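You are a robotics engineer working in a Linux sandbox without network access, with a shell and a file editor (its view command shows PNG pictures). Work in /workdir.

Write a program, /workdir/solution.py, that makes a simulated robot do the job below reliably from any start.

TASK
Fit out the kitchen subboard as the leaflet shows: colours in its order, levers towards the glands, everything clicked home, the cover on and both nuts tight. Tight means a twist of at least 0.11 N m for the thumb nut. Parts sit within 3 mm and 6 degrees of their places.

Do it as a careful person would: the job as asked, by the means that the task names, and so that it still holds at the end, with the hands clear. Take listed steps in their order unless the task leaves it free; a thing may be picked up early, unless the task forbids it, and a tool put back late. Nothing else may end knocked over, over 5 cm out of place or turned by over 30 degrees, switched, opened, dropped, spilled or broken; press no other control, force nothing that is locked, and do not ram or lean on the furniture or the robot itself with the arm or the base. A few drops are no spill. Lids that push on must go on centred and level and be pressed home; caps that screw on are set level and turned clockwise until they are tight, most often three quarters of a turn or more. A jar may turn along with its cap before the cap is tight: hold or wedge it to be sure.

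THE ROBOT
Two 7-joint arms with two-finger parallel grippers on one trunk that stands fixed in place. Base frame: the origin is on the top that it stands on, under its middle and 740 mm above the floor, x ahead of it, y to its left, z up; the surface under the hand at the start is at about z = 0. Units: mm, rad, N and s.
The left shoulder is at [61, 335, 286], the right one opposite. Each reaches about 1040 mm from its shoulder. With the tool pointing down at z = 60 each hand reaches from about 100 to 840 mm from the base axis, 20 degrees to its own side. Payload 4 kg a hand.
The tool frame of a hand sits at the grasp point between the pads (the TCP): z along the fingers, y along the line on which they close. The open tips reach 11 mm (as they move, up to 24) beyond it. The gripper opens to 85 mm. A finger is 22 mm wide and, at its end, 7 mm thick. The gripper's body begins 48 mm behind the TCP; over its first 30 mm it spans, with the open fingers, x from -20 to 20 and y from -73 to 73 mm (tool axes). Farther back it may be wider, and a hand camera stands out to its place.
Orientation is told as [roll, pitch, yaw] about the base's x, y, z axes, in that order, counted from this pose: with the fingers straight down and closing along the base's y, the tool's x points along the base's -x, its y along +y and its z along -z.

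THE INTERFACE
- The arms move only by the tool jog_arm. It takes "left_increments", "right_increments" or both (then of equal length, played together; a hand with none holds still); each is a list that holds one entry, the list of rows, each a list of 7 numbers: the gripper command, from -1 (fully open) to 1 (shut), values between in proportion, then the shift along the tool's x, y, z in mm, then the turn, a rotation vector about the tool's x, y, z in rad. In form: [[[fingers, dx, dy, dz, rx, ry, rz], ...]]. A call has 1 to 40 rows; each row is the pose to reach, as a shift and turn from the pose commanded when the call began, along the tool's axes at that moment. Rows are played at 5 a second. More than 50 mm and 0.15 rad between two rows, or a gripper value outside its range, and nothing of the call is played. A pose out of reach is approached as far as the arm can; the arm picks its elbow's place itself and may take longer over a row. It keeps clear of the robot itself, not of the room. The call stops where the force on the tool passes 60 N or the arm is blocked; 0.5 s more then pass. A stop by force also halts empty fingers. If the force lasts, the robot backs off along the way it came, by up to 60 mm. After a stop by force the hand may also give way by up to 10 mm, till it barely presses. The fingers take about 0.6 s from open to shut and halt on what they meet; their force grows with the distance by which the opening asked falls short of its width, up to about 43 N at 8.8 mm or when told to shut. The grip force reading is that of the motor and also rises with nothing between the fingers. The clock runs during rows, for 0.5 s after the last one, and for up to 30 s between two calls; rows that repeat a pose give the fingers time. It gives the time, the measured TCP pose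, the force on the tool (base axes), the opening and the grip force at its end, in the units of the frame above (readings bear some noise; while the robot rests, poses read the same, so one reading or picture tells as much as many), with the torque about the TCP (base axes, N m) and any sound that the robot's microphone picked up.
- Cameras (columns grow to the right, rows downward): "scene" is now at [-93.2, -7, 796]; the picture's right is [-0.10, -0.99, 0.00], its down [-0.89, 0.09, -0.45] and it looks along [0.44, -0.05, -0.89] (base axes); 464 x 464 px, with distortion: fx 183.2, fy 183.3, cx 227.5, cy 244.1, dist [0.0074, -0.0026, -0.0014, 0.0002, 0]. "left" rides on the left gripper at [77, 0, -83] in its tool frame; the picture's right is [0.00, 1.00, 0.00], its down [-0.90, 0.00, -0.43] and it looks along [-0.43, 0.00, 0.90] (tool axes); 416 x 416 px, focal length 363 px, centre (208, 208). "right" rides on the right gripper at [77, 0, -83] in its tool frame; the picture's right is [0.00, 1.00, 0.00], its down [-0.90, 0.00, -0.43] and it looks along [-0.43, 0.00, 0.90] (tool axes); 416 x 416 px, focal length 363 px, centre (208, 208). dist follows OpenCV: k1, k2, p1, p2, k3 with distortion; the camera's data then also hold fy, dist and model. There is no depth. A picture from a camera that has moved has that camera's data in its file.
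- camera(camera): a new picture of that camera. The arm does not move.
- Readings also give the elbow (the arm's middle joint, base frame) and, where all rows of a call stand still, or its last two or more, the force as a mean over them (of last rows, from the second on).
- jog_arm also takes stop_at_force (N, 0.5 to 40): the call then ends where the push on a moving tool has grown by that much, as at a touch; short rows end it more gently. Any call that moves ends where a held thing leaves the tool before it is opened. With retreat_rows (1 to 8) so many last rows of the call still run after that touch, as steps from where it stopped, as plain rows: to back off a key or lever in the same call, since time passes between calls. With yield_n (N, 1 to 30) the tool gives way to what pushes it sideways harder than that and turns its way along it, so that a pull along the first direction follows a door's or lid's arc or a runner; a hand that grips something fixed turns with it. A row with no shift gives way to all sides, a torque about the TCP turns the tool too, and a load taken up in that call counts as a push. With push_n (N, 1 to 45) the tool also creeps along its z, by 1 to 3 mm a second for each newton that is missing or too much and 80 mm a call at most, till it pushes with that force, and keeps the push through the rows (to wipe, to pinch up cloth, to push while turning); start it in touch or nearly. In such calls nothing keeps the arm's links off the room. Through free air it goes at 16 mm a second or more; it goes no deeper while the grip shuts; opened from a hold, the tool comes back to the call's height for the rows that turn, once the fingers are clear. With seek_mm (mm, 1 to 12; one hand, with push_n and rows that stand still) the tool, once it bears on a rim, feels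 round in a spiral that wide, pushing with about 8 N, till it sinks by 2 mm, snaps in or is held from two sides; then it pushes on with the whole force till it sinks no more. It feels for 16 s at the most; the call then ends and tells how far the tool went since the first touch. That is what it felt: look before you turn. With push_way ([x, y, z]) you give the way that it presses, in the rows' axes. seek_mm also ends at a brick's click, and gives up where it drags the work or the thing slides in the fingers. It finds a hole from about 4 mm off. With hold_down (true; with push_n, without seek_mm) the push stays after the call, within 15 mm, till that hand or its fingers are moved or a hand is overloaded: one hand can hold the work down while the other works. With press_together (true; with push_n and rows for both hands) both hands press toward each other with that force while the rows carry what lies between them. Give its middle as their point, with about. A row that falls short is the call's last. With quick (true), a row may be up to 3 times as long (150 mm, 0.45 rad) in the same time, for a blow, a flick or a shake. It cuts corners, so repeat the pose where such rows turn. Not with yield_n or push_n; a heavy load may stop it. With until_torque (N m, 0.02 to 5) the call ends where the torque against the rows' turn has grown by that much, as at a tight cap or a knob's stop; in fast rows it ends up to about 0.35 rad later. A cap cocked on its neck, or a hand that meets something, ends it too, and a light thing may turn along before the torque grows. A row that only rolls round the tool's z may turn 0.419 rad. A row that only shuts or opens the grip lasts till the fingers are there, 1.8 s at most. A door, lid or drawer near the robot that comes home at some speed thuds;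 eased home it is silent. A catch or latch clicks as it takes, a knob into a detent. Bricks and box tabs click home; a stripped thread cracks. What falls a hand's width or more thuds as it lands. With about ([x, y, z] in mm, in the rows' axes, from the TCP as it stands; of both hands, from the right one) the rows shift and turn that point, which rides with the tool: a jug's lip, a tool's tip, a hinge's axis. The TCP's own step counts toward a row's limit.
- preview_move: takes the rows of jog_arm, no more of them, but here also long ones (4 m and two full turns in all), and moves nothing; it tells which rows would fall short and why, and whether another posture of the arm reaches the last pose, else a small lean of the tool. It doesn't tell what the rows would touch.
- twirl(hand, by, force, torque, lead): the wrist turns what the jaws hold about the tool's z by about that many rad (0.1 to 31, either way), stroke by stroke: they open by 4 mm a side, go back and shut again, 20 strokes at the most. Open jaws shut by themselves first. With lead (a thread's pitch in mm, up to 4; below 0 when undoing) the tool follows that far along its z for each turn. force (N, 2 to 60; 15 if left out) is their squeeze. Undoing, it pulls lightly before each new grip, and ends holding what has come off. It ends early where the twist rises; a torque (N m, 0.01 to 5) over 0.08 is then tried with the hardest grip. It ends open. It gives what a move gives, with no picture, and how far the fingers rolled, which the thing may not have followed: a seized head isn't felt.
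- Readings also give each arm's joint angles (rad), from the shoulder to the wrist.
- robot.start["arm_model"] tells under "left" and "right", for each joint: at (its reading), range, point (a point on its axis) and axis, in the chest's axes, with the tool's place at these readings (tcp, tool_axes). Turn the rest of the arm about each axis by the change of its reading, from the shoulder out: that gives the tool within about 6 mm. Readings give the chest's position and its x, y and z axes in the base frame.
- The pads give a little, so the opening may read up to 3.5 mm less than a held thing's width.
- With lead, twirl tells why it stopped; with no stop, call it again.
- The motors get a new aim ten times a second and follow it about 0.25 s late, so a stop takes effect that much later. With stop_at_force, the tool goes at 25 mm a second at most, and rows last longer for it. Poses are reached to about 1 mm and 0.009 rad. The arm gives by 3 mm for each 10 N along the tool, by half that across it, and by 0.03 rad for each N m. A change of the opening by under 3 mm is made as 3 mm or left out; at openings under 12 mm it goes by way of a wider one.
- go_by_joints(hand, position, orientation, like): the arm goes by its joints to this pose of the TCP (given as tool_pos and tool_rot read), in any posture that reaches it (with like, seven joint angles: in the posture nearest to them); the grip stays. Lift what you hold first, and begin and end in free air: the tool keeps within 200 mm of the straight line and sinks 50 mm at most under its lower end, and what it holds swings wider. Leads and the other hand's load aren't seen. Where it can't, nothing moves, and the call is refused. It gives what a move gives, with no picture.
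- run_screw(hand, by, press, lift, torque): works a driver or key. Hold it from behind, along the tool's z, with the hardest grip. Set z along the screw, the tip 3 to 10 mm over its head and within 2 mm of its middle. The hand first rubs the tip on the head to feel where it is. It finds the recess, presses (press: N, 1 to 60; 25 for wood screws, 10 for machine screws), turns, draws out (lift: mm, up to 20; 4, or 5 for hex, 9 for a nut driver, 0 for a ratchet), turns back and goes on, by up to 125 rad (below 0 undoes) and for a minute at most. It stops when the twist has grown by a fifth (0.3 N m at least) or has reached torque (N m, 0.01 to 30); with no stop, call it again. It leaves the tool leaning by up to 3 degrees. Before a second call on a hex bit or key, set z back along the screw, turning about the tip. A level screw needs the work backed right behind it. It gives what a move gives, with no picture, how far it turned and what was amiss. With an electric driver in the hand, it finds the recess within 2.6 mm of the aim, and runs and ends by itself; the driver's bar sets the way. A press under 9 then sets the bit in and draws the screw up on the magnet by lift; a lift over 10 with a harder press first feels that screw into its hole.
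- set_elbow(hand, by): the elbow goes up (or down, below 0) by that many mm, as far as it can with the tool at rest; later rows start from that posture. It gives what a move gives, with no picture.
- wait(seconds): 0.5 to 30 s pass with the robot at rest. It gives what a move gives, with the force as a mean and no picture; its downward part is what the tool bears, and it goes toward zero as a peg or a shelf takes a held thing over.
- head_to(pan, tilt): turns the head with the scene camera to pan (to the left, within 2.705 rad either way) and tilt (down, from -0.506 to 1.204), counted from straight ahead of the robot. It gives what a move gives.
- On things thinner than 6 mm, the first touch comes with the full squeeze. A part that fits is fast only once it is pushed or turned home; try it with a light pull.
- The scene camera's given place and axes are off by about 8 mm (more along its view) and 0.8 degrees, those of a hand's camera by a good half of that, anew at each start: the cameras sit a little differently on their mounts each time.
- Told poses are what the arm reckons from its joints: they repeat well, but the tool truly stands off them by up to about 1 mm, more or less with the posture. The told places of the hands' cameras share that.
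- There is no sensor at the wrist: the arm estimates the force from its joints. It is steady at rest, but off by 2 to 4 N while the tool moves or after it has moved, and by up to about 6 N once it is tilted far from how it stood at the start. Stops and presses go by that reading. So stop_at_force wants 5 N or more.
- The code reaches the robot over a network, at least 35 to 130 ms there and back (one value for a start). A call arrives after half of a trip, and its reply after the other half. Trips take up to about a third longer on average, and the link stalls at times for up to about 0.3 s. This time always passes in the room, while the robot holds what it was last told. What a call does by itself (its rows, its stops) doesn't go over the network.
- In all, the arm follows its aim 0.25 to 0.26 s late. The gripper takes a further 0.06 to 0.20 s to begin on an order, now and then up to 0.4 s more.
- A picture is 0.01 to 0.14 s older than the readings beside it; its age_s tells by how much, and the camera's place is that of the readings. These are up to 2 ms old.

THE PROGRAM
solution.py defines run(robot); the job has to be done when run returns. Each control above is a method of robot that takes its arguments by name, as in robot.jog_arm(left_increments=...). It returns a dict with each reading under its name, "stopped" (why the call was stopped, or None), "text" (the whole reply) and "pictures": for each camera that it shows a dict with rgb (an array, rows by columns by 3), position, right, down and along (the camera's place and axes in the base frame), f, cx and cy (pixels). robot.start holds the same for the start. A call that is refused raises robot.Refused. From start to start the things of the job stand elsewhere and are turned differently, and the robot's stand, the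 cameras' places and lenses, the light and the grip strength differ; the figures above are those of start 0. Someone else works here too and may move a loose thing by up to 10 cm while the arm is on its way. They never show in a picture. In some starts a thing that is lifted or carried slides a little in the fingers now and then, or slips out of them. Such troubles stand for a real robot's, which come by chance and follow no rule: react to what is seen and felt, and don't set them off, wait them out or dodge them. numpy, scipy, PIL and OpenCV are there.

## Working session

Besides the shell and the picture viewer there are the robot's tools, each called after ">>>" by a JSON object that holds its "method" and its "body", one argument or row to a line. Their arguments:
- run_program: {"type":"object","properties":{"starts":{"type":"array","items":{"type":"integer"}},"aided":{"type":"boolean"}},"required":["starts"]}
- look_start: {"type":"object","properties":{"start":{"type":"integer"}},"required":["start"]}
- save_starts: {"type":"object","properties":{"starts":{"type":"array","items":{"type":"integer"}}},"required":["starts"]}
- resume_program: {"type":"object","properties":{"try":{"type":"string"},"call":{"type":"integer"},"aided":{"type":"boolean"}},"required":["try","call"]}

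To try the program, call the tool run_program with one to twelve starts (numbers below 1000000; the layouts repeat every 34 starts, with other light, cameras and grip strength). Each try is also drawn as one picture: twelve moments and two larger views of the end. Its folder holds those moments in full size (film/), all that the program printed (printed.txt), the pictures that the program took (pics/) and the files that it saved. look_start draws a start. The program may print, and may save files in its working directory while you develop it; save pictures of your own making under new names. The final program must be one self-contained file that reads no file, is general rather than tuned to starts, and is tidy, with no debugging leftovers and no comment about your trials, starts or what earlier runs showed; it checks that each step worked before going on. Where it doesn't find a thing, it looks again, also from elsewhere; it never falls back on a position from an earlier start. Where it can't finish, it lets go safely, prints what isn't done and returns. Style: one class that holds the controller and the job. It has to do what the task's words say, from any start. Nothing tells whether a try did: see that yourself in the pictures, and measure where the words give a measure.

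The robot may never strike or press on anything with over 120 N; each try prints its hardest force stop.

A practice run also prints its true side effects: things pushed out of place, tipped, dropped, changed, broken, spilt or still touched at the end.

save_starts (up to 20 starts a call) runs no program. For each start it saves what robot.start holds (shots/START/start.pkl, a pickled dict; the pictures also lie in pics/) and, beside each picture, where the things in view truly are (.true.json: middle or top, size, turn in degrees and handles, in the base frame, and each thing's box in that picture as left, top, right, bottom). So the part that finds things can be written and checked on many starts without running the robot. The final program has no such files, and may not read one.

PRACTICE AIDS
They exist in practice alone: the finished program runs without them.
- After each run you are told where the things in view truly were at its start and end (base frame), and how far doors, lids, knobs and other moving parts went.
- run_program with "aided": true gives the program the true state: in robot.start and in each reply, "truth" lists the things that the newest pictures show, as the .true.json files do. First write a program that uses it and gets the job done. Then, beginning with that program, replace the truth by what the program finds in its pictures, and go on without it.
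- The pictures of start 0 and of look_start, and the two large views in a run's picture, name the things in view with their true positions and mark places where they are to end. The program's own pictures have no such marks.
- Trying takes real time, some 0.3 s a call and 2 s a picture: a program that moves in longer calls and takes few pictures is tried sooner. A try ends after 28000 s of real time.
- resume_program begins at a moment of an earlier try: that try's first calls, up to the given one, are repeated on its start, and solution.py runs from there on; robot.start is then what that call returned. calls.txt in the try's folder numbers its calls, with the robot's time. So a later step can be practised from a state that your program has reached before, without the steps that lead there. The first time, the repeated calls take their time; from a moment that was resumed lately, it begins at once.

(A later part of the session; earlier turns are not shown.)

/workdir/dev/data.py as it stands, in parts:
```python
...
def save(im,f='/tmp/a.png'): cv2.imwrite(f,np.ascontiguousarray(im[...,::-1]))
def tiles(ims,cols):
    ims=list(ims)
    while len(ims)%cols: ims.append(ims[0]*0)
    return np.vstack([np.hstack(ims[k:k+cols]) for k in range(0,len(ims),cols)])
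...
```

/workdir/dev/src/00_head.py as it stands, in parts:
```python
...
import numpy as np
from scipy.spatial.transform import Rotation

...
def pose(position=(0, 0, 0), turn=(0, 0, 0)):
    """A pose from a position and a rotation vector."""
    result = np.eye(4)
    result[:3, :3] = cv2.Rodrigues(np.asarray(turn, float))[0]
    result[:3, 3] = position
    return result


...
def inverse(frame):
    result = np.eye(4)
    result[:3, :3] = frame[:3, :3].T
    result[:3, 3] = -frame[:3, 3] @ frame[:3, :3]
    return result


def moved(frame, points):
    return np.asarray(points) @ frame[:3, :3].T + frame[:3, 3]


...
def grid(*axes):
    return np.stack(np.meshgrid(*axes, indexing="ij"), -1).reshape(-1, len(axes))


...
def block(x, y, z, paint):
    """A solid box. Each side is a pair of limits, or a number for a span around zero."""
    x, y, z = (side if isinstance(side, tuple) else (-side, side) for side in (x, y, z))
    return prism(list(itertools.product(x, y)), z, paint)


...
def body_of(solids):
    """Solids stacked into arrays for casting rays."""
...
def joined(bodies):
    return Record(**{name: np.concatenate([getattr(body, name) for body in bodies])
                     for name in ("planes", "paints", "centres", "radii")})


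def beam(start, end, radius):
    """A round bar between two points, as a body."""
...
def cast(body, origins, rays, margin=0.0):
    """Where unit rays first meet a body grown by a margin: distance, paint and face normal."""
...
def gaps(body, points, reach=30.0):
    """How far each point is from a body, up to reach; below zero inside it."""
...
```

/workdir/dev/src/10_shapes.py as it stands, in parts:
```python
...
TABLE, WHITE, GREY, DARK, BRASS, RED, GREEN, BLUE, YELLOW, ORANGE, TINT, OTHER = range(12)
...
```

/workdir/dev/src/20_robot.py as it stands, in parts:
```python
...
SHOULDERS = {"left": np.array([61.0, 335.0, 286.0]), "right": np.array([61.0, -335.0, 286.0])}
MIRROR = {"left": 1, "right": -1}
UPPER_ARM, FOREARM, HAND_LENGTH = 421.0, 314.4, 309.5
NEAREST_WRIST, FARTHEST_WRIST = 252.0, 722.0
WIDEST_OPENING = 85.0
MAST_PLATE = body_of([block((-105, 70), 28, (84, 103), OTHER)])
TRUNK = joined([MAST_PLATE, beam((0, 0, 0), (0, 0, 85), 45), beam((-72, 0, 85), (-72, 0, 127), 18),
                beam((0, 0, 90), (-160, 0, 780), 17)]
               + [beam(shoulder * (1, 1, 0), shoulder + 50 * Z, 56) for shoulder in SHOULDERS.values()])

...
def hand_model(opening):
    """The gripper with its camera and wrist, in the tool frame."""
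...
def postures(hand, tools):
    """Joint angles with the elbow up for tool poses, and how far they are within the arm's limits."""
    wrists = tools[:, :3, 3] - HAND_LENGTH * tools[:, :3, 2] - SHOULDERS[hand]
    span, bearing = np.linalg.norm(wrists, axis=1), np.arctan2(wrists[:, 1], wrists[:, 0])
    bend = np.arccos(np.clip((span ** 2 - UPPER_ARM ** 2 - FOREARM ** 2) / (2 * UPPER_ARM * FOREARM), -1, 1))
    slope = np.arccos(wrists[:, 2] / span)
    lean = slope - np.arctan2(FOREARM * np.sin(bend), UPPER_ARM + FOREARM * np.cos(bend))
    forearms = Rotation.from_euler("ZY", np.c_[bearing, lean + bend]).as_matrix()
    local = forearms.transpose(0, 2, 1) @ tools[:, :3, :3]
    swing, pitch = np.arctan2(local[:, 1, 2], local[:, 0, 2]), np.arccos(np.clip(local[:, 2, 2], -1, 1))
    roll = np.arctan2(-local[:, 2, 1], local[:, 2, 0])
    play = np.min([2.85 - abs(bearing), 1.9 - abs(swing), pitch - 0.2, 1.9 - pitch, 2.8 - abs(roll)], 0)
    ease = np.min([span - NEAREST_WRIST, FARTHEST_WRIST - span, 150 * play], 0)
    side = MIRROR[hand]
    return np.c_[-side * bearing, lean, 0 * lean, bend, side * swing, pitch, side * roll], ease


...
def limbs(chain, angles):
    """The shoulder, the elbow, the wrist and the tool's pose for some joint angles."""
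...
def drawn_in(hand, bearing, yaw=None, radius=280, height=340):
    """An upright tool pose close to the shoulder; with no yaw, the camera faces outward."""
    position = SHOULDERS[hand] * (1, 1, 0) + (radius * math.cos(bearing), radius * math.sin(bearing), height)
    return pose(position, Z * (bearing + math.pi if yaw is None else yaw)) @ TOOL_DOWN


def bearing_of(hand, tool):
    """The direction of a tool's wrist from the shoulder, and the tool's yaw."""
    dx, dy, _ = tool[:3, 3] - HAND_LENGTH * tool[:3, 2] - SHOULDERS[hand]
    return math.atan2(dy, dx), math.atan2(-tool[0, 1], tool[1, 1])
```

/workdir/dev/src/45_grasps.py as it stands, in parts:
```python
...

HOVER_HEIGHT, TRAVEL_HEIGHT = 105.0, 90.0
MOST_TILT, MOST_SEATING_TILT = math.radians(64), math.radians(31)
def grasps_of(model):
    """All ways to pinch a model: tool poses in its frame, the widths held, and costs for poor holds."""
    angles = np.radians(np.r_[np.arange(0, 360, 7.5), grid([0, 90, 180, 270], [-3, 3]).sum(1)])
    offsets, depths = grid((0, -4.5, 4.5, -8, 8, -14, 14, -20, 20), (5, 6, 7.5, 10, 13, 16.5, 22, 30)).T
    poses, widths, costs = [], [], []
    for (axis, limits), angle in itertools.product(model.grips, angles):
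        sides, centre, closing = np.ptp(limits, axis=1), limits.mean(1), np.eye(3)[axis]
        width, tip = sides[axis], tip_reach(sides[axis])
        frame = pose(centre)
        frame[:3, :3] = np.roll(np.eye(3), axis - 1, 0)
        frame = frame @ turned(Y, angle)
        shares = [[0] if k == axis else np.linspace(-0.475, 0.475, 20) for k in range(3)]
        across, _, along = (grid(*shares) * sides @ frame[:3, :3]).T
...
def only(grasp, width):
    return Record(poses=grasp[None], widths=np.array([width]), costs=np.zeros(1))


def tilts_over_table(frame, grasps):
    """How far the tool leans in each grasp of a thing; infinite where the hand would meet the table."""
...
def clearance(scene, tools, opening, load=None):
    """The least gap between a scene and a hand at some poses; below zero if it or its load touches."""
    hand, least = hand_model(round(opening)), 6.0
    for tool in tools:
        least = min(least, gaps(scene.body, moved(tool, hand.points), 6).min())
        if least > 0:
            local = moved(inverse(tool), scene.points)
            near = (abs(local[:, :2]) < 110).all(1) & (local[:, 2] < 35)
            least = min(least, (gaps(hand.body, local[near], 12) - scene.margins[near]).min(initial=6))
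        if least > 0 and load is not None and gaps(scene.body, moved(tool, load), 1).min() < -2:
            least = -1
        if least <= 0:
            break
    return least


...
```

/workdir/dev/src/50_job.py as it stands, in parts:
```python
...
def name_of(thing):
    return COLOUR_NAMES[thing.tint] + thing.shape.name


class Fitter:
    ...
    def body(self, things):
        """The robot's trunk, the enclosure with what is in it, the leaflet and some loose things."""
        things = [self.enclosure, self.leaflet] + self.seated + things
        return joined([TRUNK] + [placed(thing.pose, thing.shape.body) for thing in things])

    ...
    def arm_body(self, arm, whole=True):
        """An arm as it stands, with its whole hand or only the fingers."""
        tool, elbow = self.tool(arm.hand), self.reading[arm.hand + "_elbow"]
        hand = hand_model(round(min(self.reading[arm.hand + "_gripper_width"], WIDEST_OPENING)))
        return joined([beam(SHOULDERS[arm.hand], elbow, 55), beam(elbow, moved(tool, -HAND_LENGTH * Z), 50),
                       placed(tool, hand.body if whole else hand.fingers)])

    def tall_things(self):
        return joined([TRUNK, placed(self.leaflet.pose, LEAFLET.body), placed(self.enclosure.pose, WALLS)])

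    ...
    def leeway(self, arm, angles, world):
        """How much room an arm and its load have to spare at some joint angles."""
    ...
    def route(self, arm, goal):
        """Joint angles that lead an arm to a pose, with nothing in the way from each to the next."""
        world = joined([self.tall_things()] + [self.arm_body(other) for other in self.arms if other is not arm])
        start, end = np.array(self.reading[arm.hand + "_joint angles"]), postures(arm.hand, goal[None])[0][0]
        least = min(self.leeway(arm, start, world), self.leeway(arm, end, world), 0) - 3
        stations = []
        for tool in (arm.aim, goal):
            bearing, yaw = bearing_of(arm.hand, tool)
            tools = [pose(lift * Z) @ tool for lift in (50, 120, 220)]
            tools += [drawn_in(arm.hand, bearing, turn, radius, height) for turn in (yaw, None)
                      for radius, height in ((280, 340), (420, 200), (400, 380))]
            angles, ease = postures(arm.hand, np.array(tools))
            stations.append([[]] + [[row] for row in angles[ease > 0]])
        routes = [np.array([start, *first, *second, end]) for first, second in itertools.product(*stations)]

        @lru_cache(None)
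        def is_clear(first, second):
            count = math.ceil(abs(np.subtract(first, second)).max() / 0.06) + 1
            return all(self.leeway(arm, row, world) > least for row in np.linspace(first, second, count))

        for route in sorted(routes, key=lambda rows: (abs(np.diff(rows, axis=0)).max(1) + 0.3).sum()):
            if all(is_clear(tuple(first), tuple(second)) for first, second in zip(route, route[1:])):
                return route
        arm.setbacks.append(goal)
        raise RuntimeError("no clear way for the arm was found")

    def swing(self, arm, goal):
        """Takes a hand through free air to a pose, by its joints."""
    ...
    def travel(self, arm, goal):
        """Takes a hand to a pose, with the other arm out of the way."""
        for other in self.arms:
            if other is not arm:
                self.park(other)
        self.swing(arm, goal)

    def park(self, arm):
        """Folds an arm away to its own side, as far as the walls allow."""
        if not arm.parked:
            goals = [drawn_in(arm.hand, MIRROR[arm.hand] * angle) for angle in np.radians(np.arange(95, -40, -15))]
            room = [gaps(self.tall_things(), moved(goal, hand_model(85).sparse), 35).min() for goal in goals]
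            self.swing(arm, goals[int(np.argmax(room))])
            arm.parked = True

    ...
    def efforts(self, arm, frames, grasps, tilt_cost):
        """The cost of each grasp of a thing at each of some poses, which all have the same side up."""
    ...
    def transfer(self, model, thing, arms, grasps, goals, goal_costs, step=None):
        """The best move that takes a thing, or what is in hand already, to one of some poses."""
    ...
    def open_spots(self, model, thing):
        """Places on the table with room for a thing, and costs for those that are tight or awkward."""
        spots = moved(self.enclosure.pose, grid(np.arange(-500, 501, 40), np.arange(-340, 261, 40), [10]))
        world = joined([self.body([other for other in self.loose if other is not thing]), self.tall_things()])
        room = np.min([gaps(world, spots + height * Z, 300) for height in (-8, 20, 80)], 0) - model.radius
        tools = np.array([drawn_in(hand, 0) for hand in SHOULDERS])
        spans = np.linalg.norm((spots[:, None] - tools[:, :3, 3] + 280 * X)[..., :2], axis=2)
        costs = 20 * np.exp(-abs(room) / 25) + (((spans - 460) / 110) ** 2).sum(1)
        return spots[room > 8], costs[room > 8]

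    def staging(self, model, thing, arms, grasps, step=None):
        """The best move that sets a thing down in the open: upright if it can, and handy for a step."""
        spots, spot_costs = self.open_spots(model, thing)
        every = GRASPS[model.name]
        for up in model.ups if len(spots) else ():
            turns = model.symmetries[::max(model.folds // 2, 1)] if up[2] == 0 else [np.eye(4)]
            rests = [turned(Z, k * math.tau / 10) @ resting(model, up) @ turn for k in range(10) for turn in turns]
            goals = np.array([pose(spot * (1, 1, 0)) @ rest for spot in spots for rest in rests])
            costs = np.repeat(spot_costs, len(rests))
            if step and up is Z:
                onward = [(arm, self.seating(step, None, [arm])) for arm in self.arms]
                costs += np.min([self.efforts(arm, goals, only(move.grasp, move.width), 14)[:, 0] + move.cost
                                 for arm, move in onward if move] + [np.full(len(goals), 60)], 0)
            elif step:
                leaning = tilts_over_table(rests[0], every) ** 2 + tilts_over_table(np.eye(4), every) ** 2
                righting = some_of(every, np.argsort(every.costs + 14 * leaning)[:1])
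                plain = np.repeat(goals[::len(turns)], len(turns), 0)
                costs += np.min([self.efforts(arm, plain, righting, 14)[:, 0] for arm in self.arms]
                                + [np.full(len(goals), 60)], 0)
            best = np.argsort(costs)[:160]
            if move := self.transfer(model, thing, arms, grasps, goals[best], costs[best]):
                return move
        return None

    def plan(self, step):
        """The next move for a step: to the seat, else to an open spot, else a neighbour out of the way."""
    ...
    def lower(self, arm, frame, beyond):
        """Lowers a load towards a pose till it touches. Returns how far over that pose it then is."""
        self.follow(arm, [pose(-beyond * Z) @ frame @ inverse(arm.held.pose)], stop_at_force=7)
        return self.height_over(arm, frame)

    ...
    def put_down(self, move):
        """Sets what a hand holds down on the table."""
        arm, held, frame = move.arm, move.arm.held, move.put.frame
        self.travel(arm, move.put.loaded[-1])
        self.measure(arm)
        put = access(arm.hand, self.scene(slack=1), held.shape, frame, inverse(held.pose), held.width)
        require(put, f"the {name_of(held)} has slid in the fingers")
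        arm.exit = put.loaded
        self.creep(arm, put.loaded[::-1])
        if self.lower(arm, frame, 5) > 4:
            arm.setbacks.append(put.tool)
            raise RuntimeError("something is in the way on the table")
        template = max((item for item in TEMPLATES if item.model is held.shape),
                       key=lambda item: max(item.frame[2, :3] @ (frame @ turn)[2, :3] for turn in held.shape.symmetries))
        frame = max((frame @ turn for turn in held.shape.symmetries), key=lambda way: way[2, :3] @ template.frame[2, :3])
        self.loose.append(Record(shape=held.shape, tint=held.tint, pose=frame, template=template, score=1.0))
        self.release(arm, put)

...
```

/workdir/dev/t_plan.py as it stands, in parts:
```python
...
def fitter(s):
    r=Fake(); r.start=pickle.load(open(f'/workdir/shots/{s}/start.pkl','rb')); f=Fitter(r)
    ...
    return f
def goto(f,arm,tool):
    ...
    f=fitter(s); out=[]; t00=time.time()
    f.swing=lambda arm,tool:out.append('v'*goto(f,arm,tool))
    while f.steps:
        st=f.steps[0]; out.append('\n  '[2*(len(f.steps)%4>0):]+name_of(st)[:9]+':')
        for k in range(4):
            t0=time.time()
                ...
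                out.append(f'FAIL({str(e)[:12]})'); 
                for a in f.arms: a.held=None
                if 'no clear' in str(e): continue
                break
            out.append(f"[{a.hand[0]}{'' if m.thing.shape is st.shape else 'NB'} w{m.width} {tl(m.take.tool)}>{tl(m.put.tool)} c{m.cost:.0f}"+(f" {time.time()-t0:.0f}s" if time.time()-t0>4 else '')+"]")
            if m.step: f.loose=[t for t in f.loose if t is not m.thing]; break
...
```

```bash
cd /workdir/dev; export OMP_NUM_THREADS=1; sed -i 's/gaps(hand.body, local\[near\], 12)/gaps(hand.body, local[near], 18)/' src/45_grasps.py
(timeout 560 python t_plan.py 5 6 8 1 2 9 > /tmp/p1.txt 2>&1 &); timeout 560 python t_plan.py 13 12 10 15 17 18 > /tmp/p2.txt; sleep 15; cat /tmp/p1.txt /tmp/p2.txt | sed -E 's/ [a-z]+ bre[a-z]*:v*\[[lr] w45 [0-8]>[0-8] c1[0-9]\]//g; s/ gland:v*\[[lr] w11 [0-9]+>[0-9]+ c1?[0-9]\]//g' | tr -d '\n' | sed 's/start/\nstart/g'
```

```text
start 5 43   blue bar:vFAIL(no clear way)v[l w56 30>60 c64][l w14 0>0 c11] green bar:v[lNB w18 7>8 c12]vv[rNB w18 3>3 c17][rNB w18 8>8 c16][rNB w18 8>8 c16]  red modul:vv[r w45 37>52 c44]v[r w36 0>0 c5] black mod:[r w49 3>3 c31]FAIL(no clear way)FAIL(no clear way)FAIL(no clear way)   orange br:[r w45 0>0 c10] yellow br:[r w45 0>0 c10] yellow br:v[l w45 0>0 c12]  end brack:vv[l w34 7>7 c22][r w34 0>0 c21]vv[r w52 38>52 c61]v[r w52 0>0 c22] cover:[r w10 0>0 c5] thumb nut:[r w25 3>3 c13] thumb nut:[l w25 0>0 c13]
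start 6 29   blue bar:vv[r w56 30>60 c64]v[r w14 0>0 c12] green bar:v[r w21 0>0 c15]vv[l w56 30>60 c61]vv[r w14 0>0 c14] gland:[r w11 30>30 c24]  gland:v[l w11 30>30 c33] gland:[r w11 30>30 c33] red modul:[r w45 0>0 c22]vv[r w45 38>52 c36]v[r w36 3>3 c5] black mod:FAIL(no black mod)   orange br:[r w45 0>0 c12] yellow br:[r w45 0>0 c11] yellow br:[r w45 0>0 c11]  end brack:[l w52 7>7 c22]vv[l w52 38>53 c60][r w52 3>3 c24] cover:v[r w10 0>0 c5] thumb nut:[r w25 3>3 c13] thumb nut:[l w25 3>3 c25][r w25 3>3 c14]
start 8 88   blue bar:v[l w56 30>60 c63]v[l w14 0>0 c12] green bar:vv[l w21 0>0 c16]v[l w56 30>60 c63][l w14 0>0 c11] gland:[r w11 0>0 c7 5s] gland:vv[r w11 15>15 c18 5s]  gland:v[r w28 15>15 c18 8s]v[r w11 0>0 c5] gland:v[lNB w18 30>30 c20]v[lNB w18 22>23 c16][lNB w18 15>15 c15]vv[lNB w18 15>15 c16] red modul:FAIL(no clear way)FAIL(no clear way)FAIL(no clear way)FAIL(no clear way) black mod:FAIL(no clear way)FAIL(no clear way)FAIL(no clear way)FAIL(no clear way)  green bre:FAIL(no clear way)FAIL(no clear way)FAIL(no clear way)FAIL(no clear way) green bre:FAIL(no clear way)FAIL(no clear way)FAIL(no clear way)FAIL(no clear way) blue brea:FAIL(no clear way)FAIL(no clear way)FAIL(no clear way)FAIL(no clear way) blue brea:FAIL(no clear way)FAIL(no clear way)FAIL(no clear way)FAIL(no clear way)  blue brea:FAIL(no clear way)FAIL(no clear way)FAIL(no clear way)FAIL(no clear way) orange br:FAIL(no clear way)FAIL(no clear way)FAIL(no clear way)FAIL(no clear way) yellow br:FAIL(no clear way)FAIL(no clear way)FAIL(no clear way)FAIL(no clear way) yellow br:FAIL(no clear way)FAIL(no clear way)FAIL(no clear way)FAIL(no clear way)  end brack:FAIL(no clear way)FAIL(no clear way)FAIL(no clear way)FAIL(no clear way) cover:FAIL(no clear way)vvv[l w10 0>0 c6] thumb nut:[r w25 3>3 c14] thumb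 nut:[r w25 3>3 c12]
start 1 24   blue bar:vFAIL(no clear way)FAIL(no clear way)v[r w56 45>45 c41][l w14 3>3 c13] green bar:vv[r w56 45>45 c75][l w14 0>0 c13]  red modul:v[l w45 0>0 c31]vvv[l w45 60>30 c43] black mod:v[l w45 30>60 c49]v[l w45 0>0 c5]   blue brea:FAIL(no blue brea) orange br:[r w45 0>0 c10] yellow br:[r w45 0>0 c10] yellow br:[r w45 0>0 c10]  end brack:vv[r w52 38>52 c60]v[l w52 0>0 c21] cover:v[r w10 3>3 c8] thumb nut:[r w25 0>0 c14] thumb nut:[l w25 0>0 c15]
start 2 132   blue bar:[l w56 30>60 c63]FAIL(no clear way)FAIL(no clear way)FAIL(no clear way) green bar:FAIL(no clear way)FAIL(no clear way)FAIL(no clear way)FAIL(no clear way) gland:FAIL(no clear way)FAIL(no clear way)FAIL(no clear way)FAIL(no clear way) gland:FAIL(no clear way)FAIL(no clear way)FAIL(no clear way)FAIL(no clear way)  gland:FAIL(no clear way)FAIL(no clear way)FAIL(no clear way)FAIL(no clear way) gland:FAIL(no clear way)FAIL(no clear way)FAIL(no clear way)FAIL(no clear way) red modul:FAIL(no clear way)FAIL(no clear way)FAIL(no clear way)FAIL(no clear way) black mod:FAIL(no clear way)FAIL(no clear way)FAIL(no clear way)FAIL(no clear way)  green bre:FAIL(no clear way)FAIL(no clear way)FAIL(no clear way)FAIL(no clear way) green bre:FAIL(no clear way)FAIL(no clear way)FAIL(no clear way)FAIL(no clear way) blue brea:FAIL(no clear way)FAIL(no clear way)FAIL(no clear way)FAIL(no clear way) blue brea:FAIL(no clear way)FAIL(no clear way)FAIL(no clear way)FAIL(no clear way)  blue brea:FAIL(no clear way)FAIL(no clear way)FAIL(no clear way)FAIL(no clear way) orange br:FAIL(no clear way)FAIL(no clear way)FAIL(no clear way)FAIL(no clear way) yellow br:FAIL(no clear way)FAIL(no clear way)FAIL(no clear way)FAIL(no clear way) yellow br:FAIL(no clear way)FAIL(no clear way)FAIL(no clear way)FAIL(no clear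 way)  end brack:FAIL(no clear way)FAIL(no clear way)FAIL(no clear way)FAIL(no clear way) cover:FAIL(no clear way)FAIL(no clear way)FAIL(no clear way)FAIL(no clear way) thumb nut:FAIL(no clear way)FAIL(no clear way)FAIL(no clear way)FAIL(no clear way) thumb nut:FAIL(no clear way)FAIL(no clear way)FAIL(no clear way)FAIL(no clear way)
start 9 33   blue bar:v[r w56 45>45 c72]v[r w14 0>0 c12] green bar:[rNB w18 0>0 c13][rNB w18 0>0 c15][r w56 3>3 c22]v[l w56 30>60 c64]  gland:[r w11 30>30 c31] gland:[r w28 38>38 c87][l w11 8>7 c9] red modul:vv[l w45 37>52 c37]v[l w36 0>0 c4] black mod:vv[l w45 45>45 c36]v[l w45 0>0 c6]   orange br:[r w45 15>15 c17] yellow br:[r w45 0>0 c11] yellow br:[r w45 0>0 c11]  end brack:[l w34 60>30 c55][r w10 45>45 c47][r w52 3>3 c22] cover:[r w10 0>0 c5] thumb nut:[r w25 3>3 c15] thumb nut:[r w25 38>38 c56 7s][r w25 3>3 c12]
start 13 17   blue bar:vv[l w56 30>60 c61]vv[l w14 0>0 c12] green bar:vv[l w56 30>60 c59]v[l w14 0>0 c12]  red modul:v[l w45 60>30 c56] black mod:vv[l w45 60>30 c38]   orange br:[l w45 8>7 c17] yellow br:[l w45 0>0 c11] yellow br:[l w45 0>0 c11]  end brack:v[l w34 0>0 c17]vv[l w52 60>30 c53] cover:[l w10 0>0 c5] thumb nut:[l w25 3>3 c15] thumb nut:[r w25 0>0 c13]
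start 12 51   blue bar:v[l w56 30>60 c62]vv[l w14 0>0 c12] green bar:vvv[lNB w45 30>60 c46]vv[lNB w18 0>0 c10]vv[l w21 0>0 c19][l w21 0>0 c19]  gland:[l w11 30>30 c45] gland:v[lNB w18 3>3 c11 7s]v[lNB w18 7>8 c15 7s]v[rNB w25 0>0 c18 7s][rNB w21 3>3 c18 6s] red modul:vv[l w36 3>3 c7] black mod:vv[l w45 60>30 c39]   orange br:[r w45 0>0 c12] yellow br:[l w45 0>0 c13] yellow br:[l w45 0>0 c11]  end brack:vv[l w52 37>53 c60]v[l w52 0>0 c21] cover:[l w10 0>0 c5] thumb nut:[r w25 3>3 c28][l w25 3>3 c16] thumb nut:v[r w25 0>0 c15]
start 10 33   blue bar:vv[l w56 30>60 c63]v[l w14 0>0 c11] green bar:vFAIL(no clear way)FAIL(no clear way)v[l w56 45>45 c40]FAIL(no clear way)  gland:FAIL(no gland was) red modul:FAIL(no clear way)[l w49 15>15 c35]vv[r w45 38>52 c41]vv[l w36 0>0 c6] black mod:v[r w49 8>7 c29]FAIL(no clear way)FAIL(no clear way)FAIL(no clear way)   orange br:[r w18 15>15 c24 5s]v[l w45 0>0 c12] yellow br:[l w45 0>0 c11] yellow br:FAIL(no yellow br)  end brack:vv[l w52 38>52 c62]vv[l w52 0>0 c19] cover:v[r w10 0>0 c8] thumb nut:v[l w25 3>3 c16] thumb nut:[l w25 15>15 c31][l w25 3>3 c13]
start 15 51   blue bar:v[l w21 0>0 c19]vFAIL(no clear way)FAIL(no clear way)vFAIL(no clear way) green bar:vFAIL(no clear way)FAIL(no clear way)FAIL(no clear way)FAIL(no clear way)  red modul:vv[l w45 38>52 c42][l w36 0>0 c4] black mod:v[l w45 30>60 c46]vv[l w45 0>0 c5]   orange br:[r w45 0>0 c10] yellow br:[r w45 0>0 c10] yellow br:[r w45 0>0 c12]  end brack:[rNB w25 3>3 c13 5s][rNB w10 3>3 c23 7s][rNB w10 3>3 c23 7s][rNB w10 3>3 c23 7s] cover:[r w10 3>3 c6] thumb nut:[r w25 0>0 c11] thumb nut:[l w25 0>0 c13]
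start 17 118   blue bar:FAIL(no clear way)FAIL(no clear way)FAIL(no clear way)FAIL(no clear way) green bar:FAIL(no clear way)FAIL(no clear way)FAIL(no clear way)FAIL(no clear way)  gland:FAIL(no clear way)FAIL(no clear way)FAIL(no clear way)FAIL(no clear way) gland:FAIL(no clear way)FAIL(no clear way)FAIL(no clear way)FAIL(no clear way) red modul:FAIL(no clear way)FAIL(no clear way)FAIL(no clear way)FAIL(no clear way) black mod:FAIL(no clear way)FAIL(no clear way)FAIL(no clear way)FAIL(no clear way)  green bre:FAIL(no clear way)FAIL(no clear way)FAIL(no clear way)FAIL(no clear way) green bre:FAIL(no clear way)FAIL(no clear way)FAIL(no clear way)FAIL(no clear way) blue brea:FAIL(no clear way)FAIL(no clear way)FAIL(no clear way)FAIL(no clear way) blue brea:FAIL(no clear way)FAIL(no clear way)FAIL(no clear way)FAIL(no clear way)  blue brea:FAIL(no clear way)FAIL(no clear way)FAIL(no clear way)FAIL(no clear way) orange br:FAIL(no clear way)FAIL(no clear way)FAIL(no clear way)FAIL(no clear way) yellow br:FAIL(no clear way)FAIL(no clear way)FAIL(no clear way)FAIL(no clear way) yellow br:FAIL(no clear way)FAIL(no clear way)FAIL(no clear way)FAIL(no clear way)  end brack:FAIL(no clear way)FAIL(no clear way)FAIL(no clear way)FAIL(no clear way) cover:[r w10 0>0 c6] thumb nut:FAIL(no clear way)FAIL(no clear way)FAIL(no clear way)FAIL(no clear way) thumb nut:FAIL(no clear way)FAIL(no clear way)FAIL(no clear way)FAIL(no clear way)
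start 18 72   blue bar:v[l w56 30>60 c62]vv[l w14 0>0 c11] green bar:[l w56 30>60 c62]vv[l w14 0>0 c11]  red modul:v[l w45 30>60 c42]FAIL(no clear way)FAIL(no clear way)FAIL(no clear way) black mod:FAIL(no clear way)FAIL(no clear way)FAIL(no clear way)FAIL(no clear way)  green bre:FAIL(no clear way)FAIL(no clear way)FAIL(no clear way)FAIL(no clear way) green bre:FAIL(no clear way)FAIL(no clear way)FAIL(no clear way)FAIL(no clear way) blue brea:FAIL(no clear way)FAIL(no clear way)FAIL(no clear way)FAIL(no clear way) blue brea:FAIL(no clear way)FAIL(no clear way)FAIL(no clear way)FAIL(no clear way)  blue brea:FAIL(no clear way)FAIL(no clear way)FAIL(no clear way)FAIL(no clear way) orange br:FAIL(no clear way)FAIL(no clear way)FAIL(no clear way)FAIL(no clear way) yellow br:FAIL(no clear way)FAIL(no clear way)FAIL(no clear way)FAIL(no clear way) yellow br:FAIL(no clear way)FAIL(no clear way)FAIL(no clear way)FAIL(no clear way)  end brack:FAIL(no clear way)FAIL(no clear way)FAIL(no clear way)FAIL(no clear way) cover:FAIL(no clear way)FAIL(no clear way)FAIL(no clear way)FAIL(no clear way) thumb nut:FAIL(no clear way)FAIL(no clear way)FAIL(no clear way)FAIL(no clear way) thumb nut:FAIL(no clear way)FAIL(no clear way)FAIL(no clear way)FAIL(no clear way)
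```

```bash
cd /workdir/dev; export OMP_NUM_THREADS=1; cat > t_route.py <<'E'
from t_plan import *
def parts(f,a,q):
    world = joined([f.tall_things()] + [f.arm_body(o) for o in f.arms if o is not a])
    shoulder, elbow, wrist, tool = limbs(a.chain, q)
    points = moved(tool,hand_model(round(a.held.width if a.held else a.opening)).sparse)
    upper_arm, forearm = np.linspace(shoulder, elbow, 10), np.linspace(elbow, wrist, 8)
    g=gaps(world, points)
    return np.round([points[:, 2].min() - TRAVEL_HEIGHT, g.min() - 15,gaps(world, np.vstack([upper_arm[5:], forearm]), 90).min()-58,np.linalg.norm(points[::4, None] - upper_arm[:7], axis=2).min()-75]).astype(int)
for s in map(int,sys.argv[1:]):
    f=fitter(s)
    def sw(arm,tool):
        try: goto(f,arm,tool)
        except RuntimeError:
            q0=np.array(f.reading[arm.hand+'_joint angles']); q1=postures(arm.hand,tool[None])[0][0]
            print(s,arm.hand,arm.aim[:3,3].round(),q0.round(1),parts(f,arm,q0),'->',tool[:3,3].round(),q1.round(1),parts(f,arm,q1),'min',np.min([parts(f,arm,r) for r in np.linspace(q0,q1,20)],0)); raise
    f.swing=sw
    try:
      while f.steps:
        st=f.steps[0]
        for k in range(4):
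            m=f.plan(st); a=m.arm
            a.opening=85; f.travel(a,m.take.empty[-1]); goto(f,a,m.take.loaded[-1]); a.held=Record(shape=m.thing.shape,width=m.width,pose=inverse(m.grasp)); f.travel(a,m.put.loaded[-1]); a.held=None; goto(f,a,m.put.empty[-1])
            if m.step: f.loose=[t for t in f.loose if t is not m.thing]; break
            m.thing.pose=m.put.frame
        f.seated.append(Record(shape=st.shape,tint=st.tint,pose=f.enclosure.pose@st.seat)); f.steps.pop(0)
    except RuntimeError as e: pass
E
timeout 500 python t_route.py 5 1 2 17 15 10 18 8
```

```text
5 left [457. 392. 130.] [-0.2  0.8  0.   1.4 -0.1  1.4 -0.2] [ 16  15  32 237] -> [ -30. -155.  127.] [ 2.3  0.9  0.   1.5  1.   1.4 -2.5] [ 17  15  10 226] min [-26 -17 -70 226]
1 right [456. 254. 129.] [ 1.3  1.   0.   1.   0.9  1.1 -1.8] [ 16  15  32 283] -> [ -29. -155.  130.] [2.4 0.6 0.  2.1 0.3 1.2 0.2] [ 17  15  32 134] min [-35 -55 -60 134]
2 left [  13. -177.  125.] [ 2.   1.2  0.   0.9  0.7  1.9 -2.4] [ 19  15 -51 233] -> [  67. -159.  130.] [ 1.6  0.6  0.   1.6 -0.   0.9 -0.3] [ 28   6  32 223] min [-25 -21 -58 223]
17 right [376.   4. 311.] [ 0.8  0.4 -0.   1.4  0.   1.4  2.3] [209  15  32 245] -> [  37. -614.  340.] [-1.7 -0.1 -0.   1.8 -0.   1.4 -0. ] [239  15  32 161] min [209 -40 -79 161]
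15 left [  -2. -164.  130.] [ 1.4  0.8  0.   1.4 -0.5  1.2 -0.9] [ 16  15  24 242] -> [ -30. -155.  127.] [ 2.3  1.   0.   1.5  1.   1.4 -2.5] [ 17  15  10 226] min [-53 -23 -66 226]
10 left [422. 262. 129.] [-0.2  0.8  0.   1.7 -0.5  1.3 -0.5] [ 16  15  32 210] -> [ -78. -125.  130.] [ 2.3  0.8  0.   1.6  0.8  1.3 -2.4] [ 17  15  17 222] min [-38   6 -73 209]
18 left [  43. -161.  150.] [2.1 1.  0.  1.4 0.8 1.5 0.7] [ 14  15 -47 242] -> [ 107. -161.  128.] [1.5 0.6 0.  1.6 0.  0.9 0.1] [ 27   6  32 222] min [ -7   2 -69 222]
8 left [-29. 135. 132.] [2.2 0.3 0.  2.3 0.2 0.8 0.5] [ 28  15  32 113] -> [348. 604. 130.] [-0.3  0.5  0.   2.1  0.8  0.8 -2.3] [ 24  15  32 155] min [  9 -18  -8 113]
```

```bash
cd /workdir/dev; export OMP_NUM_THREADS=1; python - <<'E'
p='src/00_head.py'; s=open(p).read()
s=s.replace("from scipy.spatial.transform","from scipy.sparse.csgraph import dijkstra\nfrom scipy.spatial.transform")
open(p,'w').write(s)
p='src/20_robot.py'; s=open(p).read()
s=s.replace('''MAST_PLATE = body_of([block((-105, 70), 28, (84, 103), OTHER)])
TRUNK = joined([MAST_PLATE, beam((0, 0, 0), (0, 0, 85), 45), beam((-72, 0, 85), (-72, 0, 127), 18),
                beam((0, 0, 90), (-160, 0, 780), 17)]
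''','''MAST = np.array([(0, 0, 90), (-160, 0, 780)])
TRUNK = joined([body_of([block((-105, 70), 28, (84, 103), OTHER)]), beam(*MAST, 17),
                beam((0, 0, 0), (0, 0, 85), 45), beam((-72, 0, 85), (-72, 0, 127), 18)]
''')
s=s.replace('''    ease = np.min([span - NEAREST_WRIST, FARTHEST_WRIST - span, 150 * play], 0)
''','''    links = SHOULDERS[hand] + wrists - np.linspace(0, FOREARM, 6)[:, None, None] * forearms[:, :, 2]
    to_mast = np.hypot(links[..., 0] - np.interp(links[..., 2], MAST[:, 2], MAST[:, 0]), links[..., 1]).min(0)
    ease = np.min([span - NEAREST_WRIST, FARTHEST_WRIST - span, 150 * play, to_mast - 80], 0)
''')
open(p,'w').write(s)
p='src/50_job.py'; s=open(p).read()
i=s.index("        stations = []\n        for tool in (arm.aim"); j=s.index("        arm.setbacks.append(goal)\n        raise RuntimeError(\"no clear way")
s=s[:i]+'''        tools = [pose(lift * Z) @ tool for tool in (arm.aim, goal) for lift in (50, 120, 220)]
        ends = [bearing_of(arm.hand, tool) for tool in (arm.aim, goal)]
        for bearing, yaw in ends + [np.mean(ends, 0)]:
            tools += [drawn_in(arm.hand, bearing, yaw + turn, *place) for turn in (-1.5, 0, 1.5, 3)
                      for place in ((190, 300), (290, 340), (330, 170), (480, 200), (430, 380))]
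        angles, ease = postures(arm.hand, np.array(tools))
        nodes = np.array([start, end] + [row for row in angles[ease > 0] if self.leeway(arm, row, world) > least])
        changes = abs(nodes[:, None] - nodes)
        costs = changes.max(2) + 0.15 * changes.sum(2) + 0.3

        @lru_cache(None)
        def is_clear(first, second):
            rows = np.linspace(nodes[first], nodes[second], math.ceil(changes[first, second].max() / 0.06) + 1)
            return all(self.leeway(arm, row, world) > least for row in rows)

        while (onward := dijkstra(costs, indices=1, return_predecessors=True)[1])[0] >= 0:
            path = [0]
            while path[-1] != 1:
                path.append(onward[path[-1]])
            blocked = next((leg for leg in zip(path, path[1:]) if not is_clear(*leg)), None)
            if not blocked:
                return nodes[path]
            costs[blocked] = costs[blocked[::-1]] = np.inf
'''+s[j:]
i=s.index("            goals = [drawn_in(arm.hand, MIRROR"); j=s.index("            arm.parked = True")
s=s[:i]+'''            goals = [drawn_in(arm.hand, MIRROR[arm.hand] * angle) for angle in np.radians(np.arange(-25, 96, 10))]
            room = [gaps(self.tall_things(), moved(goal, hand_model(85).sparse)).min() > 20 for goal in goals[1:]]
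            self.swing(arm, goals[(room + [False]).index(False)])
'''+s[j:]
i=s.index("        tools = np.array([drawn_in(hand, 0) for"); j=s.index("        return spots[room > 8]")
s=s[:i]+'''        spans = np.linalg.norm((spots[:, None] - list(SHOULDERS.values()))[..., :2], axis=2)
        costs = 20 * np.exp(-abs(room) / 25) + (((spans - 460) / 110) ** 2).sum(1) + np.maximum(240 - spots[:, 0], 0) / 6
'''+s[j:]
open(p,'w').write(s)
p='t_plan.py'; s=open(p).read()
s=s.replace('''            out.append(f"[{a.hand[0]}''','''            if not(m.step and k==0 and m.cost<22): out.append(f"[{a.hand[0]}''').replace("out.append('\\n  '[2*(len(f.steps)%4>0):]+name_of(st)[:9]+':')","out.append(' '+str(20-len(f.steps)))").replace("out.append('v'*goto(f,arm,tool))","goto(f,arm,tool)")
s=s.replace("    while f.steps:","    for a in f.arms:\n        try: goto(f,a,drawn_in(a.hand,*bearing_of(a.hand,a.aim),height=380))\n        except RuntimeError: out.append('INIT')\n    while f.steps and ''.join(out).count('FAIL')<6:")
open(p,'w').write(s)
E
cat > plan_all.sh <<'E'
cd /workdir/dev; export OMP_NUM_THREADS=1
timeout 560 python t_plan.py 5 6 8 1 2 9 > /tmp/p1.txt 2>&1 & timeout 560 python t_plan.py 13 12 10 15 17 18 > /tmp/p2.txt 2>&1; wait; cat /tmp/p1.txt /tmp/p2.txt
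E
bash plan_all.sh
```

```text
start 5 49  0[r w56 45>45 c46][r w14 0>0 c18][r w14 0>0 c18][r w14 0>0 c18] 1[rNB w18 15>15 c21][lNB w18 3>3 c21][lNB w18 3>3 c19][lNB w18 3>3 c19] 2 3 4 5 6[r w45 37>53 c55][l w36 0>0 c6] 7[r w49 7>8 c50][r w45 15>15 c44][l w45 60>30 c38] 8 9 10 11 12 13 14 15 16[l w34 7>7 c22][r w34 0>0 c21][r w52 38>52 c61][r w52 0>0 c22] 17 18 19
start 6 39  0[r w56 30>60 c64][r w14 0>0 c12] 1[r w21 0>0 c15][l w56 30>60 c61][r w14 0>0 c14] 2 3[r w11 30>30 c24 5s] 4[r w11 30>30 c35 4s] 5[l w28 8>7 c74 5s][l w11 8>7 c7] 6[r w45 0>0 c24][r w45 38>52 c36][r w36 3>3 c5] 7FAIL(no black mod) 8 9 10 11 12 13 14 15 16[l w52 7>7 c22][l w52 38>53 c60][r w52 3>3 c24] 17 18 19[l w25 3>3 c25][r w25 3>3 c14]
start 8 52  0[l w56 30>60 c63][l w14 0>0 c12] 1[l w21 0>0 c17][l w21 0>0 c17][l w21 0>0 c17][l w21 0>0 c17] 2 3 4[r w28 15>15 c21 8s][r w11 3>3 c5] 5[lNB w18 30>30 c25][lNB w18 22>23 c25][lNB w18 15>15 c22][lNB w18 15>15 c29] 6[l w45 30>60 c74][r w36 0>0 c7] 7[l w45 45>45 c53][r w45 0>0 c7] 8 9 10 11 12 13 14 15 16[l w52 37>53 c62][l w52 0>0 c20] 17 18 19
start 1 27  0[r w56 37>52 c47][l w56 30>60 c83][l w21 3>3 c25][l w21 0>0 c23] 1[r w56 45>45 c85][l w14 0>0 c13] 2 3 4 5 6[l w45 0>0 c32][l w45 38>52 c43][l w36 0>0 c4] 7[l w45 30>60 c52][l w45 0>0 c5] 8 9 10 11 12FAIL(no blue brea) 13 14 15 16[r w52 30>60 c70][r w52 0>0 c22] 17 18 19
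start 2 27  0[l w56 30>60 c75][l w14 0>0 c11] 1[l w56 30>60 c65][l w14 0>0 c11] 2 3 4 5 6[r w45 45>45 c44][l w36 0>0 c6] 7[r w45 37>52 c48][l w45 0>0 c8] 8 9 10 11 12FAIL(no blue brea) 13[l w18 15>15 c25 5s][l w45 0>0 c10] 14 15 16[r w52 37>52 c62][l w52 0>0 c21] 17 18 19
start 9 40  0[r w56 45>45 c72][r w14 0>0 c12] 1[r w21 15>15 c29][l w56 30>60 c64][r w14 0>0 c14] 2 3 4[r w11 30>30 c31] 5[r w28 38>38 c88][l w11 8>7 c9] 6[l w45 37>52 c37][l w36 0>0 c4] 7[l w45 45>45 c36][l w45 0>0 c6] 8 9 10 11 12 13 14 15 16[rNB w25 7>8 c12][rNB w25 3>3 c10][rNB w25 3>3 c10][rNB w25 3>3 c10] 17 18 19[r w25 38>38 c55 8s][r w25 3>3 c12]
start 13 18  0[l w56 30>60 c61][l w14 0>0 c12] 1[l w56 30>60 c59][l w14 0>0 c12] 2 3 4 5 6[l w45 60>30 c56] 7[l w45 60>30 c38] 8 9 10 11 12 13 14 15 16[l w34 0>0 c17][l w52 60>30 c53] 17 18 19
start 12 59  0[l w56 30>60 c62][l w14 0>0 c12] 1[l w21 0>0 c16][r w56 30>60 c63][r w14 0>0 c11] 2 3 4[l w11 30>30 c45] 5[lNB w18 3>3 c8 9s][lNB w18 0>0 c10 9s][lNB w18 15>15 c14 9s][lNB w10 0>0 c17 8s] 6[l w45 30>60 c70][l w36 3>3 c5] 7[l w45 60>30 c39] 8 9 10 11 12 13 14 15 16[l w52 37>53 c59][l w52 0>0 c21] 17 18[r w25 0>0 c28][l w25 3>3 c19] 19
start 10 38  0[l w56 30>60 c70][l w56 0>0 c16] 1[l w56 45>45 c41][l w14 8>8 c19][l w56 45>45 c43][l w21 0>0 c19] 2 3 4 5FAIL(no gland was) 6[r w49 3>3 c38][l w45 38>52 c51][r w36 0>0 c7] 7[r w49 8>8 c36][r w45 8>8 c35][r w45 8>8 c35][r w45 8>8 c35] 8 9 10 11 12 13[r w18 15>15 c24 4s][l w45 0>0 c12] 14 15FAIL(no yellow br) 16[r w52 38>52 c64][l w52 3>3 c23] 17 18 19[l w25 15>15 c31][l w25 3>3 c13]
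start 15 48  0[lNB w45 38>52 c45][l w56 38>52 c49][l w14 8>8 c17][l w14 0>0 c13] 1[l w56 45>45 c84][l w14 0>0 c11] 2 3 4 5 6 7[l w45 30>60 c51][l w45 0>0 c5] 8 9 10 11 12 13 14 15 16[rNB w25 3>3 c13 5s][rNB w10 15>15 c23][rNB w25 0>0 c12 9s][rNB w25 0>0 c12 9s] 17 18 19
start 17 38  0[lNB w18 3>3 c15][lNB w25 3>3 c18][l w21 3>3 c32][l w21 3>3 c24] 1[lNB w18 7>8 c25][l w56 45>45 c86]FAIL(no clear way)FAIL(no clear way) 2 3 4 5[l w11 30>30 c24] 6[l w45 30>30 c48][r w45 30>60 c60][r w45 7>7 c8] 7[l w49 7>8 c43][l w45 60>30 c65] 8 9 10 11 12[l w45 22>22 c30] 13 14 15 16[l w52 37>52 c74][l w52 0>0 c21] 17 18 19
start 18 29  0[l w56 30>60 c76][r w14 0>0 c13] 1[l w56 30>60 c78][r w14 0>0 c13] 2 3 4 5 6[l w45 30>60 c46][l w36 0>0 c4] 7[r w45 7>8 c36][r w45 38>52 c47][l w45 0>0 c8] 8 9 10 11 12 13 14 15 16[r w34 0>0 c18][r w52 38>52 c60][l w52 0>0 c21] 17 18 19[l w25 8>8 c29][l w25 3>3 c12]
```

```bash
cd /workdir/dev; export OMP_NUM_THREADS=1; python - <<'E'
p='src/45_grasps.py'; s=open(p).read()
s=s.replace('''    offsets, depths = grid((0, -4.5, 4.5, -8, 8, -14, 14, -20, 20), (5, 6, 7.5, 10, 13, 16.5, 22, 30)).T
''','''    offsets, depths = grid((0, -2, 2, -4.5, 4.5, -8, 8, -14, 14, -20, 20), (6, 7.5, 9, 11, 13.5, 16.5, 22, 30)).T
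''')
open(p,'w').write(s)
p='src/50_job.py'; s=open(p).read()
s=s.replace("        for up in model.ups if len(spots) else ():\n","        for up in [up for up in model.ups if len(spots) and (up[2] >= 0 or not thing)]:\n")
s=s.replace("goals = np.array([pose(spot * (1, 1, 0)) @ rest","goals = np.array([pose((*spot[:2], RELEASE_HEIGHT)) @ rest")
s=s.replace("tilts_over_table(np.eye(4), every)","tilts_over_table(pose(RELEASE_HEIGHT * Z), every)")
s=s.replace("leaning = tilts_over_table(rests[0], every) ** 2 +","leaning = tilts_over_table(rests[0], every) ** 2\n                leaning +=")
s=s.replace('''            best = np.argsort(costs)[:160]
            if move := self.transfer(model, thing, arms, grasps, goals[best], costs[best]):
                return move
''','''            for some in np.argsort(costs)[:100], np.argsort(costs)[100:1600:7]:
                if len(some) and (move := self.transfer(model, thing, arms, grasps, goals[some], costs[some])):
                    return move
''')
s=s.replace("costs += np.min([self.efforts(arm, goals, only(move.grasp, move.width), 14)[:, 0] + move.cost","costs += np.min([self.efforts(arm, goals, only(move.grasp, move.width), 14)[:, 0] + move.cost")
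s=s.replace("self.loose.append(Record(shape=held.shape, tint=held.tint, pose=frame, template","frame = pose(-RELEASE_HEIGHT * Z) @ frame\n        self.loose.append(Record(shape=held.shape, tint=held.tint, pose=frame, template")
s=s.replace("if self.lower(arm, frame, 5) > 4:","if self.lower(arm, frame, 6) > 3:")
open(p,'w').write(s)
p='src/45_grasps.py'; s=open(p).read()
s=s.replace("HOVER_HEIGHT, TRAVEL_HEIGHT = 105.0, 90.0","HOVER_HEIGHT, TRAVEL_HEIGHT, RELEASE_HEIGHT = 105.0, 90.0, 2.0")
open(p,'w').write(s)
p='t_plan.py'; s=open(p).read()
s=s.replace("m.thing.pose=m.put.frame","m.thing.pose=pose(-2*Z)@m.put.frame")
open(p,'w').write(s)
E
cat > t_map.py <<'E'
from t_plan import *
ims=[]
for s in map(int,sys.argv[1:]):
    f=fitter(s); S=1.6; xs=np.arange(820,-180,-S); ys=np.arange(800,-700,-S)
    P=grid(xs,ys,[130]); B=f.body(f.loose); pa=np.concatenate([cast(B,c,-Z)[1] for c in np.array_split(P,20)]).reshape(len(xs),-1)
    C=np.array([(200,170,130),(255,255,255),(150,150,150),(30,30,30),(200,160,0),(255,0,0),(0,160,0),(0,0,255),(255,255,0),(255,128,0),(255,0,255),(90,60,160)],'uint8')
    im=C[pa].copy(); cv2.putText(im,str(s),(10,30),0,1,(0,0,0),2); ims.append(im)
save(tiles(ims,2))
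E
python t_map.py 8 12 9 15
```

```text
(no output)
```

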